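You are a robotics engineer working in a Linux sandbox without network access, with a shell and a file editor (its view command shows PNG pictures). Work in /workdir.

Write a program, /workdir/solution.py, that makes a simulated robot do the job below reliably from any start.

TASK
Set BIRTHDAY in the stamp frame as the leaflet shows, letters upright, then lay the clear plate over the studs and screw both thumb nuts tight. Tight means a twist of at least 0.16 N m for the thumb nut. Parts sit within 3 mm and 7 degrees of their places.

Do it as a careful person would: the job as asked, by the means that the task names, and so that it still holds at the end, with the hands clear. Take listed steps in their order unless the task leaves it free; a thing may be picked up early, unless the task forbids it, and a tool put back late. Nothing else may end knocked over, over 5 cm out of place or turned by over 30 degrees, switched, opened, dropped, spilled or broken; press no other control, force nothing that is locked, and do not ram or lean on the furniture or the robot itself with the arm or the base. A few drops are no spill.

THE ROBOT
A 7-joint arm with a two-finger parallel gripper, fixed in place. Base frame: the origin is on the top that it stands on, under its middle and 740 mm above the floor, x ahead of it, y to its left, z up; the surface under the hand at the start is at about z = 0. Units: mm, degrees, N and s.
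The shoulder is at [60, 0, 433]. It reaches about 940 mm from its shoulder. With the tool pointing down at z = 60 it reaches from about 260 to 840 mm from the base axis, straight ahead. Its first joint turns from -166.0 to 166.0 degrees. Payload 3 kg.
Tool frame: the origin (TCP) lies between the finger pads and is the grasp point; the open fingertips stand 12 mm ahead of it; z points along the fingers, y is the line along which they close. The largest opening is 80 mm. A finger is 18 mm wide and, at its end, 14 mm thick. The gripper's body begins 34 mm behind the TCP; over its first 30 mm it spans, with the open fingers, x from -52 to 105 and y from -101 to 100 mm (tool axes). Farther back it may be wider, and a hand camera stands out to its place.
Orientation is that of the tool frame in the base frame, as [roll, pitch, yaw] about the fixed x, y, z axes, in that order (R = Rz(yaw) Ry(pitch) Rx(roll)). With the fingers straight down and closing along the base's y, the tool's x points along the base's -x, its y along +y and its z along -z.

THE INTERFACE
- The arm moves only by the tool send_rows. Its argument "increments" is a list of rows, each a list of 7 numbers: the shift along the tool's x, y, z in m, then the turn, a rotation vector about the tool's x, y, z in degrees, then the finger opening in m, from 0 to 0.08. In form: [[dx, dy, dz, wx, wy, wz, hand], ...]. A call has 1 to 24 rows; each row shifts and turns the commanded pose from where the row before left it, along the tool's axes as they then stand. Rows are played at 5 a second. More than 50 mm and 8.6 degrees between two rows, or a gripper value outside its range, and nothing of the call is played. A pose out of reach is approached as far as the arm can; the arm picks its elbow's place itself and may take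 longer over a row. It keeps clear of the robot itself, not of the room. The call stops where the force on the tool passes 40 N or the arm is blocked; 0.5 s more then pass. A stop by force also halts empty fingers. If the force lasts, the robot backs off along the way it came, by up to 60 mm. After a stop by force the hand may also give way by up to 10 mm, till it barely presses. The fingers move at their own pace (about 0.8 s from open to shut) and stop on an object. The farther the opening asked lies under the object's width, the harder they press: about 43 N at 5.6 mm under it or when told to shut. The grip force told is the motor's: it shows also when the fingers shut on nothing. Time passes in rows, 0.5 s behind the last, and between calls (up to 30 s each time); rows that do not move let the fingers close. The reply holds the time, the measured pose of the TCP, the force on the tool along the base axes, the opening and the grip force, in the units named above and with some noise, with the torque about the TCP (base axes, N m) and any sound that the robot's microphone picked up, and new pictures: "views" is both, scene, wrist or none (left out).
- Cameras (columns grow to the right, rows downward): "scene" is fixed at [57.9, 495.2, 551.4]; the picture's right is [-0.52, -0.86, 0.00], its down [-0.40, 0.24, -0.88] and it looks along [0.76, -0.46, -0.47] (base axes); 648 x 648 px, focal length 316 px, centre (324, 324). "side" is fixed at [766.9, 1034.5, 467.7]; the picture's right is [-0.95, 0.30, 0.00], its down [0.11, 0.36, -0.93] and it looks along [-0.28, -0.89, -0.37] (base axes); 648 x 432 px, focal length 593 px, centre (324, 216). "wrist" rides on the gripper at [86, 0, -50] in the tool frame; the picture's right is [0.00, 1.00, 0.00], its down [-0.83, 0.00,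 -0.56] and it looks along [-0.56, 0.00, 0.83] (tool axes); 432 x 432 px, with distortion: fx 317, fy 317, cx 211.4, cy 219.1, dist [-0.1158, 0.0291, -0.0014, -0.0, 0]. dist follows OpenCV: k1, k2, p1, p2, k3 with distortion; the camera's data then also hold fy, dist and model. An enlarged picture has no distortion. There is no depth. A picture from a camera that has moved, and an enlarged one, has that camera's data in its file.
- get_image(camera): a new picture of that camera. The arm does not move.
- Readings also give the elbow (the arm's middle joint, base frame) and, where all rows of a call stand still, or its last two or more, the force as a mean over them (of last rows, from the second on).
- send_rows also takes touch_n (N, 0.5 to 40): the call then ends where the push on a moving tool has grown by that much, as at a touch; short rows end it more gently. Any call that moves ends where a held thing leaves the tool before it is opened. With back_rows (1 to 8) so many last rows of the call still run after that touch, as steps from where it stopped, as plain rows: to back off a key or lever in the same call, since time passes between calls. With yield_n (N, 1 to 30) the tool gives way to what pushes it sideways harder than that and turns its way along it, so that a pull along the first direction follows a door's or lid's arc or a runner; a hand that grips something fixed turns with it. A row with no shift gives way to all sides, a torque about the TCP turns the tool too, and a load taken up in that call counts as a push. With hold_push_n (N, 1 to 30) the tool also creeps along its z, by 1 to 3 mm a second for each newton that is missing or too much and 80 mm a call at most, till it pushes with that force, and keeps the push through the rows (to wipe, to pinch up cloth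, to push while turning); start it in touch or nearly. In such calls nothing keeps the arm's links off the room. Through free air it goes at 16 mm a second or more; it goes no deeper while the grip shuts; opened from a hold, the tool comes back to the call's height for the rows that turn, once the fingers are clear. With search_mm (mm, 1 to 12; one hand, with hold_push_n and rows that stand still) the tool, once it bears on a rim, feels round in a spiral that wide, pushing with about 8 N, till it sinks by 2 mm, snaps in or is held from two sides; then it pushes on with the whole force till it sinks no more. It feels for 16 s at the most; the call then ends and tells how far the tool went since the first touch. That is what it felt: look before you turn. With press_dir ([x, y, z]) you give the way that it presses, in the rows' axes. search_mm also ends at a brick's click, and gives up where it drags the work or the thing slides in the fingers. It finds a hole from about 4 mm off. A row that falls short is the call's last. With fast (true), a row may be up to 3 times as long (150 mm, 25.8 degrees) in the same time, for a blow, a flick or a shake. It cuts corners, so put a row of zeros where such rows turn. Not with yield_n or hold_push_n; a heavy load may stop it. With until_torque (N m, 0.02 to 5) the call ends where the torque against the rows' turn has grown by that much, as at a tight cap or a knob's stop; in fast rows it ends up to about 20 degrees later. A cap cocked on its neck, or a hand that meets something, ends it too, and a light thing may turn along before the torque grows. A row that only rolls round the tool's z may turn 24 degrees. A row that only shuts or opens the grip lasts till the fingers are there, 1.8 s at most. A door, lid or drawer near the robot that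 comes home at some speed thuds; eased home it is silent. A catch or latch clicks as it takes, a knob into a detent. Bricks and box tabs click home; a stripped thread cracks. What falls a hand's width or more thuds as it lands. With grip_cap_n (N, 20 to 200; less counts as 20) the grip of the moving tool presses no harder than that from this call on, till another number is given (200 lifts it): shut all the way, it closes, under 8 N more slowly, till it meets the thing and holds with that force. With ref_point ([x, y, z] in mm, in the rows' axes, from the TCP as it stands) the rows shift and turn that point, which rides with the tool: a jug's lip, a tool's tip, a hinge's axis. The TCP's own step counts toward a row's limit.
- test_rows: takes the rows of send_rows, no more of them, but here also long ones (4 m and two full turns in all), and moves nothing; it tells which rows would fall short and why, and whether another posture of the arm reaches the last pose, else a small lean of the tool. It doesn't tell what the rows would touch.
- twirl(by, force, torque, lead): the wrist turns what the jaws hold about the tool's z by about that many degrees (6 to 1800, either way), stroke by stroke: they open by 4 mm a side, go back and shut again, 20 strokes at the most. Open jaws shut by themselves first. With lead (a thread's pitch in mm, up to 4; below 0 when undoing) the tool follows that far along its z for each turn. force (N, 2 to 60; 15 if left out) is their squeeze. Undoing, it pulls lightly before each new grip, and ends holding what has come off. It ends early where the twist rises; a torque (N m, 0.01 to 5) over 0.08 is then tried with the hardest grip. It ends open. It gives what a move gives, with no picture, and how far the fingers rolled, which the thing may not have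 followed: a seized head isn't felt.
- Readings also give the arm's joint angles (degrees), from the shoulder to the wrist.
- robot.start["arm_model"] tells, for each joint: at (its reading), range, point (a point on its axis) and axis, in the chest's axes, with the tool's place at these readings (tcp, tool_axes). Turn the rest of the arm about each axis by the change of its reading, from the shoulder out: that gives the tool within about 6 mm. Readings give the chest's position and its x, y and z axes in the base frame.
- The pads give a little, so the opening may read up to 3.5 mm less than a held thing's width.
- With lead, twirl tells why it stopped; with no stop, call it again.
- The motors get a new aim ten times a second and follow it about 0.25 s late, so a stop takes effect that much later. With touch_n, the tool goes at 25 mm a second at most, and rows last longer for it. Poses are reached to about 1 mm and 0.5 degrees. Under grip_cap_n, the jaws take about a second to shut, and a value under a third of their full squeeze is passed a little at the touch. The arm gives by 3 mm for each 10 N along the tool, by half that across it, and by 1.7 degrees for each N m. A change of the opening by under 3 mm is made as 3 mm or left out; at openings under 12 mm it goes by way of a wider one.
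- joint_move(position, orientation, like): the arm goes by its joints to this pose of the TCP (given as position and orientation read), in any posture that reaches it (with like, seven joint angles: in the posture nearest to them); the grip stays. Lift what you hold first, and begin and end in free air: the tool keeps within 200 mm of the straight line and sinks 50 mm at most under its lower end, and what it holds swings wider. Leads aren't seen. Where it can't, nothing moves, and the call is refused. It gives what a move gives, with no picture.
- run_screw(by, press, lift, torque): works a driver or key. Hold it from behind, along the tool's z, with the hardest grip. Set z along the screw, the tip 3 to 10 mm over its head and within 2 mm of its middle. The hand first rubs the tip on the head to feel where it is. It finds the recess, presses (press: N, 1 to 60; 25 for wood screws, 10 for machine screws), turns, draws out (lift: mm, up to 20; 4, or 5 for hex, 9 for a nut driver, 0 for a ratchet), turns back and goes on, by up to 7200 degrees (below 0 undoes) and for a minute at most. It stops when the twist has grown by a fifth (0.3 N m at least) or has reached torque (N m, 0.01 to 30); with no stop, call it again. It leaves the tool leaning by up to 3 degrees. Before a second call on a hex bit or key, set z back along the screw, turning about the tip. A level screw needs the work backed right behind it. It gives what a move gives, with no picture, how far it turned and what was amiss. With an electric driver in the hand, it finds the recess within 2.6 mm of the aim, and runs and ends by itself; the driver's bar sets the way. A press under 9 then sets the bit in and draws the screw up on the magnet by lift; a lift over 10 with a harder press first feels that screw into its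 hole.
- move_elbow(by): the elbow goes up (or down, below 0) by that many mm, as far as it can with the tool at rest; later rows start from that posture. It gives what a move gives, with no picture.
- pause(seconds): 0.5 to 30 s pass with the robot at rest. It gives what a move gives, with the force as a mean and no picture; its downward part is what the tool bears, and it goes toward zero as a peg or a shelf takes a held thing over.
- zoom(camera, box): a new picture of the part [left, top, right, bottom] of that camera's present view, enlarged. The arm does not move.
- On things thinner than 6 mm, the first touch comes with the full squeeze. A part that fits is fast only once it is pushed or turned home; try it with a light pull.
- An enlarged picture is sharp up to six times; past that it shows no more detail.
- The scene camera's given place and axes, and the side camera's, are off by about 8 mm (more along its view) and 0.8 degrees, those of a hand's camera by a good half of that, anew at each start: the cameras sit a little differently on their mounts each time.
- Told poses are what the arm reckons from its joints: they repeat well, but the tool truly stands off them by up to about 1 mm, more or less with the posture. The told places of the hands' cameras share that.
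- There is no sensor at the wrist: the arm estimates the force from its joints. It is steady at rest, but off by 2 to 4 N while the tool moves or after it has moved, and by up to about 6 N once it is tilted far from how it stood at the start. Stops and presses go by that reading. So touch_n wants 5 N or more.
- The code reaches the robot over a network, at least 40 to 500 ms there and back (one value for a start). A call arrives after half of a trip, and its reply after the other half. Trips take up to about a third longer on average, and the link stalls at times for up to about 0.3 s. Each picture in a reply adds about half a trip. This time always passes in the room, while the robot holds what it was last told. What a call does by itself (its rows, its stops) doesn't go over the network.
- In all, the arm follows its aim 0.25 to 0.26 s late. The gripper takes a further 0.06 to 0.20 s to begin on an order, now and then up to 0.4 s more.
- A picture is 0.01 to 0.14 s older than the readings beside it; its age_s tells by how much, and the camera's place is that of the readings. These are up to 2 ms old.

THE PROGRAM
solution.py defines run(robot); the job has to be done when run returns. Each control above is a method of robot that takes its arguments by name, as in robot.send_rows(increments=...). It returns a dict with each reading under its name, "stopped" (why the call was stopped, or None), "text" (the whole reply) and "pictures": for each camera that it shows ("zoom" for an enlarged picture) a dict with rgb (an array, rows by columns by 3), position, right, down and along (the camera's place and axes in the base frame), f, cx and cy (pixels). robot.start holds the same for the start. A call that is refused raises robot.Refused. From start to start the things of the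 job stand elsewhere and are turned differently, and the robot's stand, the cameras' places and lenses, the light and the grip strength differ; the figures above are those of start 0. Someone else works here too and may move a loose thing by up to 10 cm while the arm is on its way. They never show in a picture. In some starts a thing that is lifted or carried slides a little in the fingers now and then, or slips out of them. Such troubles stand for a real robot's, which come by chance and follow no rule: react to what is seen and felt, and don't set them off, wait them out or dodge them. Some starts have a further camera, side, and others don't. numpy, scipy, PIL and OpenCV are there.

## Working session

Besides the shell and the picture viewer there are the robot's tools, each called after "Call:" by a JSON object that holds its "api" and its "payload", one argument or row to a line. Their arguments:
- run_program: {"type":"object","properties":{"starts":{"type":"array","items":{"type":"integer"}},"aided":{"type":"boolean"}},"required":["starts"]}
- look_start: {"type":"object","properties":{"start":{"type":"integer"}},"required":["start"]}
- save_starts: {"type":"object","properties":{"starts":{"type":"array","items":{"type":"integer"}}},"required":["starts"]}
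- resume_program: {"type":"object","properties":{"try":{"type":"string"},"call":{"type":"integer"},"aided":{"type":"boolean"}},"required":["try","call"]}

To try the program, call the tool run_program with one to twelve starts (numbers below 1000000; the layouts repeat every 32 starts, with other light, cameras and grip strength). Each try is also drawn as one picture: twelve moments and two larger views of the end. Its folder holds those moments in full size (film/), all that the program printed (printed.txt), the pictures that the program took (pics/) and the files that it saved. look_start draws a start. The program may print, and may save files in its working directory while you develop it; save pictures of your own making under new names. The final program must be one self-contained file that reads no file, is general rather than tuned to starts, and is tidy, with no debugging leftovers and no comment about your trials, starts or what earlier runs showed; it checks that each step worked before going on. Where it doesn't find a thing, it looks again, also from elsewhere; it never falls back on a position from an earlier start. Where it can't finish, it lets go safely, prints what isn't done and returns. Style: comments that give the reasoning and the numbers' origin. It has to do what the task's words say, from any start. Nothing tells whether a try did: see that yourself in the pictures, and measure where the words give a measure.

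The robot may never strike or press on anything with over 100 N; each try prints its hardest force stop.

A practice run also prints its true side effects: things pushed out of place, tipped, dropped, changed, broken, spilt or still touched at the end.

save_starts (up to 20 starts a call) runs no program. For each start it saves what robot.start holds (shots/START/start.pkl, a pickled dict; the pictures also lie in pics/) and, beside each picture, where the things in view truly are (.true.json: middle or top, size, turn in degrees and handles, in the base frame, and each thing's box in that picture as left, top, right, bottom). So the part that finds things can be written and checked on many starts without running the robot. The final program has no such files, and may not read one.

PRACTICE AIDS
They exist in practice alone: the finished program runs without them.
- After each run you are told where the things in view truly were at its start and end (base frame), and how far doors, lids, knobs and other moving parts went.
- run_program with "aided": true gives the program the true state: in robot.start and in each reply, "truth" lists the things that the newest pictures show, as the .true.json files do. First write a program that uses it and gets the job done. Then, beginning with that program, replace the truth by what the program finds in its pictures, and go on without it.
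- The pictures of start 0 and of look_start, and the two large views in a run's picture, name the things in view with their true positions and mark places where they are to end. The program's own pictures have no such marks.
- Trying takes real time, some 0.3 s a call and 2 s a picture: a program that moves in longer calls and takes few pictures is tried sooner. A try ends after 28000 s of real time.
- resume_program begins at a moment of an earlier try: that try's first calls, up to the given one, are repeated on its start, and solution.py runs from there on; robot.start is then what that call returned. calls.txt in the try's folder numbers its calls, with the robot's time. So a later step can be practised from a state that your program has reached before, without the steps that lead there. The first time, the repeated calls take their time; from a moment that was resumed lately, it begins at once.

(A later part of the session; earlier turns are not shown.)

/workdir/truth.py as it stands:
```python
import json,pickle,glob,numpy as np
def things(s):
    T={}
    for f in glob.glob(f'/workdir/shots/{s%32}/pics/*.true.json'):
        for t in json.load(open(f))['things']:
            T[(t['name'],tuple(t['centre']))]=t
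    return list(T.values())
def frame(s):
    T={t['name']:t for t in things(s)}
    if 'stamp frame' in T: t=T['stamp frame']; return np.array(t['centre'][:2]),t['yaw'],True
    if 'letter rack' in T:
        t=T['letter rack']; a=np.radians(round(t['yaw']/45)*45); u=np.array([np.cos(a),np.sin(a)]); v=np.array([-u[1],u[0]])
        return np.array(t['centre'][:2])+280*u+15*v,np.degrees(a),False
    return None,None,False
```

```bash
cd /workdir && cat src/k_steps.py src/l_turn.py src/m_run.py src/dev.py src/x_all.py src/x_stress.py
```

```text
# ---------------------------------------------------------------- the pegs
# Places to try round the aim, nearest first, along and across the camera's way. The camera judges
# across it better.
FEELS = ((0, 0), (0.8, 0), (-0.8, 0), (0, 0.7), (0, -0.7), (1.5, 0), (-1.5, 0), (0.9, 0.8), (-0.9, -0.8),
         (0.9, -0.8), (-0.9, 0.8))


def measure_frame(bench, x, half=35.0):
    """The frame's pose as seen from here, `half` mm either way from the point x along it. It has
    0.5 mm of play in its holder, and the arm's own error changes with its posture."""
    arm, T = bench.arm, bench.frame.T
    view = arm.zoom(apply(T, [(x - half, 0, 0), (x + half, 0, 0)]), 26)
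    if view is None:
        return T
    if bench.load not in (None, bench.plate):
        view.hidden |= view.outline(apply(arm.T @ bench.load.held, bench.load.points * 1.08))
    fitted, met = refit_frame(view, T, bench.filled, bench.started, LEVEL)
    shift = apply(fitted, (x, 0, 0)) - apply(T, (x, 0, 0))
    dbg('   frame at', x, shift @ T[:3, :3], '%.2f met %.2f' % (yaw_of(inv(T) @ fitted), met))
    if met < 0.5 or norm(shift) > 3:
        return T
    # A short piece of it doesn't tell its turn.
    return fitted if half > 80 else shifted(T, shift)


def feel_in(bench, tool, above, enough, deep, scale=1.0):
    """Lowers the held part into a hole. `tool` is the hand's pose at the first possible touch; the
    part is in once it is `enough` mm lower, and may go `deep` mm lower. Returns how far it went."""
    arm = bench.arm
    along = unit(tool[:3, 0] * (1, 1, 0))
    for a, b in FEELS:
        aim = shifted(tool, above * UP + scale * (a * along + b * np.cross(UP, along)))
        if not arm.trim(aim):
            raise Trouble('the %s met something on its way: %s' % (bench.load.name, arm.stop))
        before = arm.T[:3, 3] - aim[:3, 3]  # dev
        arm.feel_down(arm.T[2, 3] - tool[2, 3] + deep, 7, (0, above + 3))
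        depth = tool[2, 3] - arm.T[2, 3]
        dbg('   feel', (a, b), 'before', before, 'after', (arm.T[:3, 3] - aim[:3, 3])[:2], 'depth %.1f' % depth, arm.reply['wrist_force'])
        if not holds(arm, bench.load.grip):
            raise Trouble('the %s has left the fingers' % bench.load.name)
        if depth > enough:
            return depth
        arm.rise(above + depth)
    raise Trouble('the %s does not go in' % bench.load.name)


def height_over(view, T, seat):
    """How far a part that is seen at T stands over its seat, or None if it isn't on the seat's axis.

    Its seen size tells that, and so does the point where the camera's ray to it passes the axis.
    Each may be 2.5 mm off; their mean is good to 2."""
    if T is None:
        return None
    ray = T[:3, 3] - view.eye
    if unit(ray)[2] < -0.96:
        return None     # within 16 degrees of the axis, the ray doesn't tell
    nearest = view.eye + ray * ((seat[:3, 3] - view.eye)[:2] @ ray[:2]) / (ray[:2] @ ray[:2])
    dbg('   height', nearest - seat[:3, 3], 'free', T[:3, 3] - seat[:3, 3])
    if norm((nearest - seat[:3, 3])[:2]) > 3 or norm(nearest - T[:3, 3]) > 8:
        return None
    return (nearest[2] + T[2, 3]) / 2 - seat[2, 3]


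def looks(bench, point, distance=170):
    """Gives the caller a turn to look from where the hand is, and then from three other sides:
    glare bleaches a part from one side only."""
    yield
    for attempt in range(3):
        bench.travel(bench.viewpoint(point, distance, attempt))
        yield


def peg_height(bench, k):
    """How far the peg stands over its seat; None if it isn't upright in its socket."""
    seat = socket(bench.frame.T, k)
    for _ in looks(bench, seat[:3, 3]):
        view = bench.arm.zoom(seat[:3, 3] + 4 * UP, 24)
        T = view and read_letter(view, WORD[k], seat[:3, 3], 14)
        height = height_over(view, T, seat)
        if height is not None and abs(wrap(yaw_of(T) - yaw_of(seat))) < 12:
            return height
    return None


def peg_is_seated(bench, k):
    height = peg_height(bench, k)
    return height is not None and height < 3.2


def peg_places(frame, k):
    """Where the fingers would meet a neighbour, the peg is let go higher and drops the last bit."""
    return [Place(lift / 8, socket(frame, k, lift)) for lift in (0, 5, 11)]


def set_peg(bench, k):
    arm, peg = bench.arm, bench.pegs[k]
    goals = peg_places(bench.frame.T, k)
    end = carry(bench, fetch(bench, peg, goals), goals, 40)
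    frame = measure_frame(bench, SOCKET_X[k])
    # The tip is 33 mm under the top; the stem's shoulder comes 1.5 mm after it.
    entry = PEG_HEIGHT - PEG_TOP
    lift = apply(inv(socket(bench.frame.T, k)), end.place.T[:3, 3])[2]
    feel_in(bench, socket(frame, k, entry) @ inv(peg.held), 2.5, 6, entry - lift)
    let_go(bench, end.opening)
    arm.rise(50)
    if not peg_is_seated(bench, k):
        raise Trouble('the %s is not seated' % peg.name)
    bench.mount(peg, socket(bench.frame.T, k))


# ---------------------------------------------------------------- the plate
def lay_plate(bench):
    arm, plate = bench.arm, bench.plate
    goals = [Place(0, bench.frame.T @ flat(0, 0, PLATE_TOP, turn)) for turn in plate.turns]
    end = carry(bench, fetch(bench, plate, goals), goals, 30)
    seat = measure_frame(bench, 0, 105) @ inv(bench.frame.T) @ end.place.T
    entry = STUD_TOP - COLLAR_TOP
    # Its holes take the studs' tips from 2 mm off. Caught on one stud, it sinks half way.
    feel_in(bench, shifted(seat, entry * UP) @ inv(plate.held), 3, entry - 2.5, entry + 1, 2)
    let_go(bench, end.opening)
    arm.rise(70)
    for _ in looks(bench, end.place.T[:3, 3], 240):
        view = arm.zoom(apply(end.place.T, plate.points), 10)
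        T, met = fit_plate([view], [end.place.T], ALL, (4.0, 2.0, 1.0)) if view else (end.place.T, 0.0)
        off = apply(inv(end.place.T) @ T, [(-STUD_X, 0, 0), (STUD_X, 0, 0)]) - [(-STUD_X, 0, 0), (STUD_X, 0, 0)]
        dbg('   laid', off.ravel(), 'met %.2f' % met)
        if met > 0.5 and abs(off).max() < 3:
            return bench.mount(plate, end.place.T)
    raise Trouble('the plate does not lie flat over both studs')


# ---------------------------------------------------------------- the nuts
TRAVEL = 6.1            # from where the stud's tip takes it; the thread's pitch is 1 mm
TIGHT = 0.16            # N m, as the task asks
# Measured twists in N m at which the pads slip on a nut: for each newton of squeeze, and how much
# more it is at 110 degrees a second. 30 N thus give 0.27 N m; the thread bears 0.36.
CLUTCH, QUICK_GAIN, NUT_SQUEEZE = 0.009, 0.03, 30


def nut_places(seat, lift, spans):
    return [Place(cost, seat @ flat(0, 0, lift, turn), span) for turn in Nut.turns for span, cost in spans]


def screwed(T, angle, room):
    """A nut's pose after that many degrees clockwise, with `room` mm left to its seat."""
    return T @ flat(0, 0, -min(angle / 360, room), -angle)


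def strokes(bench, nut, seat):
    """The grasp and the stance for turning a nut on that seat, or None. Long strokes save time."""
    spans = ((90, 0.5), (135, 0.2), (180, 0))
    # Where the wrist is about straight, the forearm takes half of each roll, and has less room for it.
    straight = abs(nominal_joints(pose(seat[:3, 3], hand(0)))[5]) < 15
    places = nut_places(seat, 0, spans[:1] if straight else spans)
    return Planner(bench.room, nut, [grip for grip in nut.grasps if grip.tool[2, 2] < -0.6]).cheapest(places, places)


def start_nut(bench, nut, x):
    """Sets the nut on the stud's tip and turns it till the thread holds it."""
    arm = bench.arm
    goals = nut_places(bench.frame.T @ pose((x, 0, NUT_TOP)), TRAVEL, ((90, 0), (45, 0.7)))
    end = carry(bench, fetch(bench, nut, goals), goals, 20)
    tip = pose(apply(measure_frame(bench, x), (x, 0, STUD_TOP + 14)), end.place.T[:3, :3])
    # The nut's boss first feels the tip's height, 5 mm beside the bore. The bore takes the tip from
    # 1.4 mm off, and the nut then sinks by 2.3 mm.
    tool = tip @ inv(nut.held)
    arm.trim(shifted(tool, 3 * UP + 5 * tool[:3, 1]), 0.5)
    arm.feel_down(8, 7, (0, 8))
    dbg('   tip felt', arm.T[2, 3] - tool[2, 3], arm.stop)
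    if arm.stop:
        tool = at_height(tool, arm.T[2, 3])
    arm.rise(tool[2, 3] + 2.5 - arm.T[2, 3])
    feel_in(bench, tool, 2, 1.6, 4.5, 1.4)
    # A third of a millimetre keeps a push of 1 N on it.
    T = shifted(pose((arm.T @ nut.held)[:3, 3], tip[:3, :3]), -0.3 * UP)
    arm.play([screwed(T, a, TRAVEL) @ inv(nut.held) for a in np.arange(7.5, end.place.span + 1, 7.5)])
    let_go(bench, end.opening)
    arm.rise(50)
    return T[:2, 3]


def nut_height(bench, seat):
    """How far a nut stands over this seat; None if there is none on the stud."""
    for _ in looks(bench, seat[:3, 3]):
        view = bench.arm.zoom(seat[:3, 3] + 3 * UP, 24)
        height = view and height_over(view, upright_nut(view, seat[:3, 3] + 3 * UP, 8), seat)
        if height is not None:
            return height
    return None


def released(arm, opening):
    """Opens the fingers and returns the force that they held. The told force drifts by 4 N as the
    arm moves, but is steady while only the fingers do."""
    arm.settle()
    held = np.array(arm.reply['wrist_force'])
    arm.grip(opening)
    arm.settle()
    return held - arm.reply['wrist_force']


def tighten_nut(bench, nut, seat, left):
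    """Screws the nut down the `left` mm to its seat, stroke by stroke. Returns the last twist.

    The arm's told twist drifts by more than is asked for, so the pads serve as a clutch: when the
    nut stalls they ride up its knurls, and the opening grows by up to 1.6 mm."""
    arm = bench.arm
    way = strokes(bench, nut, seat)
    if way is None:
        raise Trouble('the hand has no room to turn the ' + nut.name)
    stance, span, drift = way.start, way.start.place.span, np.zeros(3)
    dbg('STROKES span', span, 'lean %d' % tilt_of(stance.tool), 'tool in part', way.grasp.tool[:3, 3], 'opening', stance.opening, 'cost %.1f' % stance.cost, 'cpu %d' % _time.process_time())

    def tool(angle):
        room = max(left, 0)
        return shifted(screwed(shifted(stance.place.T, room * UP), angle, room) @ way.grasp.tool, drift * angle / span)

    def take():
        if not arm.trim(tool(0), 0.5):
            raise Trouble('the hand met something at the ' + nut.name)
        arm.grip(0, grip_cap_n=NUT_SQUEEZE)

    def turn(angles, **options):
        if not 20 < arm.gap < 25 or not arm.play([tool(a) for a in angles], **options):
            raise Trouble('the %s does not turn as it should; the opening is %.1f mm' % (nut.name, arm.gap))

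    def turn_till_slip():
        least = arm.gap
        for angle in range(15, span + 1, 15):
            turn([angle])
            least = min(least, arm.gap)
            if arm.gap > least + 0.5:
                return angle
        return None

    def go_back(angle):
        force = released(arm, stance.opening)
        arm.play([tool(a) for a in range(angle, -1, -15)])
        dbg('   stroke left %.2f' % left, angle, 'open', force, 'drift', drift)
        return force

    bench.travel(shifted(stance.tool, (left + 22) * UP), stance.opening)
    slip = None
    while slip is None:
        # Two turns are to spare, in case the thread took late.
        if left < -2:
            raise Trouble('the %s does not get tight' % nut.name)
        take()
        if left > span / 360:
            turn(range(15, span + 1, 15))
        else:
            slip = turn_till_slip()
        twist = CLUTCH * arm.reply['finger_force']
        force = go_back(slip or span)
        # The arm strays from its told way by up to 1 mm, and 7 N from the side would tip the frame
        # in its holder. So the next stroke gives way by half of the arm's 0.15 mm a newton.
        drift = np.clip(drift + 0.075 * force * (1, 1, 0), -1.5, 1.5)
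        left -= span / 360
    if twist < 1.5 * TIGHT:
        # A weak grip leaves little to spare. In a quick stroke the fingers have no time to give way.
        take()
        turn(np.arange(22.5, 91, 22.5), fast=True)
        arm.grip(stance.opening)
        twist += QUICK_GAIN
    arm.rise(50)
    return twist


def screw_nut(bench, nut, x):
    seat = bench.frame.T @ pose((x, 0, NUT_TOP))
    if x not in bench.started:
        bench.started[x] = start_nut(bench, nut, x)
    seat[:2, 3] = bench.started[x]
    height = nut_height(bench, seat)
    if height is None:
        del bench.started[x]
        bench.put(nut, None)
        raise Trouble('the %s is not on its stud' % nut.name)
    bench.put(nut, seat)
    # The height is seen to about 1 mm.
    twist = tighten_nut(bench, nut, seat, np.clip(height + 1, 0, TRAVEL - 0.3))
    height = nut_height(bench, seat)
    if height is None or height > 3.2:
        raise Trouble('the %s is tight, but not down on the plate' % nut.name)
    bench.mount(nut, seat)
    return twist


# ---------------------------------------------------------------- turning the frame round
def slide_to_wall(arm, way, most):
    """Moves the held frame sideways till it touches its holder, and eases off."""
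    arm.play([shifted(arm.aim, way * s) for s in np.arange(0.6, most, 0.6)], touch_n=6)
    dbg('   wall', arm.T[:3, 3], arm.reply['wrist_force'], bool(arm.stop))
    arm.play([shifted(arm.aim, -0.3 * way)])


def lower_into_holder(bench, seat):
    """The pocket has 0.5 mm of play on a length of 210, which is finer than the camera. So one corner
    dips in well clear of the walls and feels its way to both; then the frame is levelled about it."""
    arm, frame = bench.arm, bench.frame
    # Dipping the end that is nearer to the base leans the hand outward, which helps its reach.
    end = -np.sign(seat[:2, 0] @ (seat[:2, 3] - SHOULDER[:2]))
    side = -np.sign(seat[:2, 1] @ (seat[:2, 3] - SHOULDER[:2])) or 1
    corner = np.array(FRAME_SIZE) * (end / 2, side / 2, -1)
    along, across = end * seat[:3, 0], side * seat[:3, 1]

    def tool(at, pitch, roll):
        axes = seat[:3, :3] @ rot('y', end * pitch) @ rot('x', -side * roll)
        return pose(at - axes @ corner, axes) @ inv(frame.held)

    # Tilted by 2.5 and 9 degrees and 5 mm deep, the frame's other edges clear the rim by 2 mm.
    at = apply(seat, corner) - 4 * along - 3 * across + (POCKET_DEPTH - 5) * UP
    if not arm.trim(tool(at + 14 * UP, 2.5, 9), 0.4) or arm.feel_down(14, 8, (7, 14)) < 11:
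        raise Trouble('the frame met the rim of its holder')
    slide_to_wall(arm, along, 9)
    slide_to_wall(arm, across, 7.5)
    at = apply(arm.aim @ frame.held, corner)
    dbg('   corner', (at - apply(seat, corner)) @ seat[:3, :3])
    arm.play([tool(at, 2.5, roll) for roll in (7.5, 6, 4.5, 3, 1.5, 0)] + [tool(at, pitch, 0) for pitch in (2, 1.5, 1, 0.5, 0)],
             touch_n=12)
    arm.feel_down(8, 7, (0, 8))
    height = (arm.T @ frame.held - seat)[2, 3]
    dbg('   lowered', height, arm.reply['wrist_force'])
    if height > 2.5:
        raise Trouble('the frame stays %.0f mm over the floor of its holder' % height)


def turn_frame(bench, seat):
    """Lifts the frame out of its holder and puts it back the other way round, at `seat`."""
    arm, frame = bench.arm, bench.frame
    goals = [Place(0, seat)]
    end = carry(bench, fetch(bench, frame, goals), goals, 35)
    lower_into_holder(bench, seat)
    let_go(bench, end.opening)
    bench.put(frame, seat)
    arm.rise(frame.hover)
    for _ in looks(bench, seat[:3, 3], 220):
        T = bench.read_frame(seat)
        if T is not None and abs((T - seat)[2, 3]) < 2 and norm((T - seat)[:3, 3]) < 4:
            return
    bench.put(frame, T)
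    raise Trouble('the frame does not sit in its holder')


# ---------------------------------------------------------------- the job
def is_reversed(bench):
    return bench.frame.T[:2, 0] @ bench.home[:2, 0] < 0


def reverse_frame(bench):
    """Brings the frame's far end within reach, or puts it back as it was."""
    insist(bench, turn_frame, bench.home if is_reversed(bench) else bench.home @ flat(0, 0, 0, 180))


def set_word(bench):
    """Sets the pegs from the nearer end on, so that each has one neighbour at most. Then it reads
    them all again, since the fingers may have upset that neighbour."""
    order = sorted((range(8), range(7, -1, -1)), key=lambda ks: radius(socket(bench.frame.T, ks[0])[:3, 3]))[0]
    for _ in range(3):
        for k in order:
            if k in bench.filled:
                continue
            places = peg_places(bench.frame.T, k)
            way = Planner(bench.room, bench.pegs[k]).cheapest(places, places)
            dbg('SOCKET', k, way and round(way.end.cost, 1))
            if len(bench.filled) >= 3 and (way is None or way.end.cost > 2.5) \
                    and radius(places[0].T[:3, 3]) > radius(bench.home[:3, 3]):
                checkpoint(bench, 'before turn')
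                reverse_frame(bench)
            insist(bench, set_peg, k)
        bench.travel(bench.viewpoint(bench.frame.T[:3, 3], 220, 0))
        upset = [k for k in order if not peg_is_seated(bench, k)]
        if not upset:
            return
        for k in upset:
            bench.mount(bench.pegs[k], None)
    raise Trouble('the pegs do not stay in their sockets')


def screw_nuts(bench):
    """The nearer nut comes first: it holds the plate, should the frame have to be turned round."""
    def seat(x):
        return bench.frame.T @ pose((x, 0, NUT_TOP))

    for nut, x in zip(bench.nuts, sorted((-STUD_X, STUD_X), key=lambda x: radius(seat(x)[:3, 3]))):
        if bench.started and strokes(bench, nut, seat(x)) is None:
            reverse_frame(bench)
            checkpoint(bench, 'turned')
        twist = insist(bench, screw_nut, nut, x)
        print('The %s is tight: the pads slipped on it at about %.2f N m.' % (nut.name, twist))
        checkpoint(bench, 'nut')
    if is_reversed(bench):
        reverse_frame(bench)


def withdraw(arm, bench):
    """Leaves the hand empty and high over the work."""
    if bench and bench.load:
        try:
            recover(bench)
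        except Trouble:
            # It is set down where it is, on whatever is under it.
            arm.feel_down(arm.T[2, 3], 6)
    arm.grip(max(arm.opening, arm.gap + 8 * (arm.opening == 0)))
    arm.straight(reachable(at_height(arm.aim, max(arm.aim[2, 3], 200))), 30)


def run(robot):
    arm, bench = Arm(robot), None
    steps = [('set the word', set_word), ('lay the plate', lambda bench: insist(bench, lay_plate)),
             ('tighten both nuts', screw_nuts)]
    try:
        bench = Bench(arm, find_frame(arm))
        bench.survey()
        while steps:
            checkpoint(bench, steps[0][0])
            steps[0][1](bench)
            steps.pop(0)
        print('%s is set, the plate is on and both nuts are tight.' % WORD)
    except (Trouble, ValueError, robot.Refused) as trouble:
        dbg(_tb.format_exc())
        print('Not done: %s. The reason: %s.' % (', '.join(name for name, _ in steps), trouble))
    finally:
        withdraw(arm, bench)


# ---- development harness
import pickle as _pickle, time as _time, traceback as _tb
np.set_printoptions(precision=2, suppress=True, linewidth=170)
_log = None
def dbg(*a):
    print(*a, file=_log, flush=True)
def _short(r):
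    keys=('clock','position','orientation','wrist_force','moment','finger_gap','finger_force','joint angles','elbow','chest position','chest axes','mean force')
    ex=[l[:150] for l in r['text'].split('\n') if l.split(':')[0] not in keys and not l.startswith(('joints allow','stopped in'))]
    return f"t{r['clock']} p{r['position']} o{r['orientation']} F{r['wrist_force']} Mz{r['moment'][2]} g{r['finger_gap']}/{r['finger_force']} q{[int(q) for q in r['joint angles']]} {(r['stopped'] or '')[:110]} {ex or ''}"
class Spy:
    def __init__(s, robot): s._r=robot; s.start=robot.start; s.Refused=robot.Refused; s.n=0; s.truth={}; s.last=[]
    def __getattr__(s, name):
        def call(**k):
            r=getattr(s._r,name)(**k); s.n+=1
            if r.get('truth'):
                s.last=r['truth']
                open('truth.txt','a').write('%d %s\n'%(s.n,'; '.join(' '.join(str(v) for k,v in t.items() if k in('name','centre','yaw','tilt')) for t in s.last)))
            for t in r.get('truth',[]): s.truth[t['name']]=t
            if 'clock' in r: dbg('   .',s.n,name[:5],len(k.get('increments',[])),{a:b for a,b in k.items() if a!='increments'} or '',_short(r))
            elif name=='test_rows': dbg('   .',s.n,name,r['text'][:300])
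            else: dbg('   .',s.n,name)
            return r
        return call
def _dev(robot, f):
    global _log
    _log=open('log.txt','w'); t=_time.time()
    try: f(Spy(robot))
    except Exception:
        dbg(_tb.format_exc()); print(_tb.format_exc()[-400:])
    dbg('real time',int(_time.time()-t),'cpu',int(_time.process_time()))
def keep(name, obj):
    _pickle.dump(obj, open(name+'.pkl','wb'))
def plain(v):
    return dict(vars(v))
def _register():
    import sys,types
    m=types.ModuleType(Bench.__module__); m.__dict__.update(globals()); sys.modules[Bench.__module__]=m
def checkpoint(b,tag=''):
    _register()
    class P(_pickle.Pickler):
        def persistent_id(s,o): return 'robot' if isinstance(o,Spy) else None
    P(open('ck%d.pkl'%b.arm.robot.n,'wb')).dump(b); dbg('CHECKPOINT',b.arm.robot.n,tag)
def restore(robot,f):
    class U(_pickle.Unpickler):
        def persistent_load(s,p): return robot
        def find_class(s,m,n): return globals()[n] if n in globals() and m.split('.')[0] not in('numpy','scipy','collections') else super().find_class(m,n)
    b=U(open('/workdir/runs/'+f,'rb')).load(); robot.n=int(f.split('ck')[-1][:-4]); return b
def auto_restore(robot):
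    r=robot._r.pause(seconds=0.5)
    c=[(l.split()[0],) for l in open('/workdir/resume.txt') if abs(float(l.split()[1])-r['clock'])<5]
    f=min(c,key=lambda f: norm(restore(robot,f[0]).arm.T[:3,3]-r['position']))[0]
    b=restore(robot,f); robot.n+=1; b.arm.note(r); dbg('RESTORED',f); return b

_run=run
def run(robot): _dev(robot,_run)

# dev only: lets parts fall on their way, as the real slips do
import random as _random
_run=run
_travel=Bench.travel
_drops=collections.Counter()
def _dropping(self,T,opening=None):
    arm=self.arm; part=self.load
    if part is not None and part is not self.frame and getattr(part,'fresh',False):
        part.fresh=False
        if _drops[part.name]<1 and (part is self.plate or sum(_drops.values())<4 and _random.random()<0.3):
            _drops[part.name]+=1
            route=self.room.route(arm.aim,T,arm.gap,part.outline(part.held))+[T]
            k=min(len(route),_random.choice([3,4,5,6,7,8,11,30]))
            arm.play(route[:k])
            n=min(len(route)-k,3)
            if n: arm.play(route[k:k+n],part.grip.width+12)
            else: arm.grip(part.grip.width+12)
            arm.grip(0)
            dbg('FORCED DROP',part.name,arm.T[:3,3],k,len(route))
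            raise Trouble('forced drop')
    return _travel(self,T,opening)
Bench.travel=_dropping
_pick=pick
def pick(bench,part,move):
    _pick(bench,part,move); part.fresh=True
def run(robot):
    _random.seed(int(robot.start['pictures']['wrist']['rgb'].sum()))
    _dev(robot,_run)
```

```bash
cd /workdir && rm -rf src_bak_039 && cp -r src src_bak_039 && cat /tmp/f2.py /tmp/pl4.py /tmp/pl10.py dv.py; cat tidy.py
```

```text
from dv import *
import re,sys,dv,multiprocessing as mp
dv.dbg=lambda *a:None
COL=dict(zip('BIRTHDAY','red orange yellow green teal blue purple pink'.split()))
def tr(d,n,name):
    best=None
    for l in open(d+'/truth.txt'):
        k=int(l.split()[0])
        if k>n: break
        m=re.findall(name+r'[^;\[]* \[([^\]]*)\] (\S+) ([^;\s]+)',l)
        if m and k>n-12: best=[(np.array(eval(a)),float(b),float(c)) for a,b,c in m]
    return best
def one(f):
    name,views,point,fits=load(f); views=[unplain(v) for v in views]
    part=Nut('n','nut') if 'nut' in name else Peg(name[-1]); d=f.rsplit('/',1)[0]
    t=tr(d,int(f.split('fallen')[1][:-4]),'thumb nut' if 'nut' in name else COL[name[-1]])
    if not t: return
    t=min(t,key=lambda t:norm(t[0]-point))
    if norm((t[0]-point)[:2])>30: return
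    sights=[(v,m) for v in views for m in [part.spot(v,point)] if m is not None]
    if len(sights)<2: return f[5:]+' few %s'%t[2]
    ck=glob.glob(d+'/ck*.pkl')
    floors=bench_of(ck[0][5:]).room.floors(point,16) if ck else [0]
    T,s=part.fallen(sights,floors); O,so=fits[0]
    def e(T): return (99,99) if T is None else (abs(np.degrees(np.arccos(T[2,2]))-t[2]),norm(apply(T,(0,0,-7 if 'nut' in name else -16.5))-t[0]))
    def D(T): return 'None' if T is None else 'tilt %3d roll %3d off %.1f'%(np.degrees(np.arccos(T[2,2])),np.degrees(np.arctan2(T[2,1],T[2,0]))%180,e(T)[1])
    if max(e(T))<2.6 and max(e(O))<2.6: return 'ok %.2f'%s
    return ' '.join(map(str,(f[5:-4],name,'true',t[2],'z',t[0][2],'| old %.2f'%so,D(O),'| new %.2f'%s,D(T))))
if __name__=='__main__':
    fs=sorted(glob.glob('runs/03[89]_start*/fallen*.pkl'))
    fs=[f for i,f in enumerate(fs) if not re.search('039_start(33|39)|038_start(33|57)',f) or i%4==0]
    R=[r for r in mp.Pool(2).map(one,fs,1) if r]
    print('\n'.join(r for r in R if r[:2]!='ok')); print(sorted(r[3:] for r in R if r[:2]=='ok'))
from dv import *
import multiprocessing as mp, dv, time
out=[]
def dbg(*a): out.append(a)
dv.dbg=dbg
def one(r):
    f,t,_,_=r; views,rough,_=load(f); views=[unplain(v) for v in views]; out.clear(); t0=time.time()
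    return f,t,locate_plate(views,rough[:3,3],[6,24,47,54,61]+[15]*int(11<t[0][2]<13)),(out[-1] if out else None),time.time()-t0
if __name__=='__main__':
    R=mp.Pool(2).map(one,load('/tmp/pl1.pkl')+load('/tmp/pl8.pkl')); n=0
    for f,t,L,o,dt in R:
        level=min(t[2],180-t[2])<1
        if L is not None and level and tilt_of(L)<.01 and norm(apply(L,(0,0,-3))-t[0])<2.2: n+=1; continue
        print(f[5:-4],'z',t[0][2],'tilt',t[2],'none' if L is None else 'err %s slope %.1f roll %.1f'%(apply(L,(0,0,-3))-t[0],np.degrees(np.arcsin(L[2,0])),np.degrees(np.arcsin(L[2,1]))),o and (round(o[1][2],1),o[2:]))
    print(n,'good; time',np.mean([r[4] for r in R]),'met',np.sort([float(r[3][2].split()[-1]) for r in R if r[3]])[:12],'dz',np.sort([r[3][1][2]-r[1][0][2]-3 for r in R if r[3] and r[1][2] in(0,180)])[[0,1,2,-4,-3,-2,-1]])
from dv import *
import re,dv
def tr(d,n):
    best=None
    for l in open(d+'/truth.txt'):
        k=int(l.split()[0])
        if k>n: break
        m=re.search(r'clear clamp plate \[([^\]]*)\] (\S+) ([^;\s]+)',l)
        if m: best=(np.array(eval(m[1])),float(m[2]),float(m[3]))
    return best
good=[];ims=[]
for f in sorted(glob.glob('runs/03[689]_start*/plate*.pkl')):
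    views,rough,T=load(f)
    if T is None or len(views)<3: continue
    t=tr(f.rsplit('/',1)[0],int(f.split('plate')[1][:-4])); views=[unplain(v) for v in views]
    sh=[]
    for v in views:
        im,s=v.flatten(T@pose(-3*UP),(96,12),2,plate_image(v)); sh.append((im[s]<102).mean() if s.any() else 0)
    err=norm(apply(T,(0,0,-3))-t[0])
    if err<4: good.append((round(float(np.mean(sh)),2),int(t[0][2])))
    elif '039' in f: print(f[5:],'err %.0f'%err,np.round(sh,2))
print(sorted(good)[:25],len(good))
# offline loader: builds the library parts as a module
import glob,pickle,numpy as np,cv2
_src=''.join(open(f).read() for f in sorted(glob.glob('/workdir/src/[a-m]_*.py')))
exec(compile(_src,'libsrc','exec'))
open('/tmp/libsrc.py','w').write(_src)
import truth
np.set_printoptions(precision=2,suppress=True,linewidth=170)
def dbg(*a): print(*a)
def keep(*a): pass
def unplain(d):
    v=View.__new__(View); v.__dict__.update(d); return v
def load(f): return pickle.load(open(f,'rb'))
def save(f,img):
    if img.ndim==2: img=np.dstack([img]*3)
    cv2.imwrite(f,np.clip(img,0,255).astype(np.uint8)[...,::-1])
import json
def picfile(f):
    d=json.load(open(f[:-4]+'.json')); d['rgb']=cv2.imread(f)[...,::-1].copy(); return d
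def surveys():
    out={}
    for f in sorted(glob.glob('/workdir/runs/01[1-9]_start*/survey.pkl')): out[int(f.split('start')[1].split('/')[0])]=f[:-10]
    return out
def unplain(d,gain=None):
    v=View.__new__(View); v.gain=np.ones(3); v.__dict__.update(d)
    if gain is not None: v.gain=gain
    return v
def gain_of(S,frame):
    px=[]
    for w,_,_ in S:
        im,sh=unplain(w).flatten(frame@pose((-80,-140,-28.5)),(200,70),4); p=im[sh]; px.append(p[p.max(1)<250])
    px=np.vstack(px).astype(float)+1; return TABLE_COLOUR/np.median(px/px[:,1:2],0)
LET=dict(zip('red orange yellow green teal blue purple pink'.split(),'BIRTHDAY'))
def draw(im,v,T,bodies,c=(0,255,0)):
    for b in bodies:
        cv2.polylines(im,[cv2.convexHull((v.project(apply(T,b))*8).astype(np.int32))],True,c,1,cv2.LINE_AA,3)
def grid(r,c): r=r+[r[0]*0]*(-len(r)%c); return np.vstack([np.hstack(r[i:i+c]) for i in range(0,len(r),c)])
import pickle as _p, time as _time
def bench_of(f):
    class U(_p.Unpickler):
        def persistent_load(s,p): return None
        def find_class(s,m,n): return globals()[n] if n in globals() and m.split('.')[0] not in('numpy','scipy','collections') else super().find_class(m,n)
    return U(open('/workdir/runs/'+f,'rb')).load()
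# builds the final file from src/: drops the dev statements
import ast,glob,sys,re
src=''.join(open(f).read() for f in sorted(glob.glob('/workdir/src/[a-m]_*.py')))
lines=src.split('\n'); drop=set()
for n in ast.walk(ast.parse(src)):
    if isinstance(n,ast.Expr) and isinstance(n.value,ast.Call) and getattr(n.value.func,'id','') in('dbg','keep','checkpoint'):
        drop|=set(range(n.lineno-1,n.end_lineno))
out='\n'.join(l for i,l in enumerate(lines) if i not in drop and not l.endswith('# dev'))
out=re.sub(r'\n{4,}','\n\n\n',out).rstrip('\n')+'\n'
compile(out,'solution','exec')
assert not re.search(r'\b(dbg|keep\(|checkpoint|_time|_tb|plain\(|robot\.n)\b',out)
open(sys.argv[1],'w').write(out); print(len(out.split('\n')),'lines; longest',max(map(len,out.split('\n'))))
```

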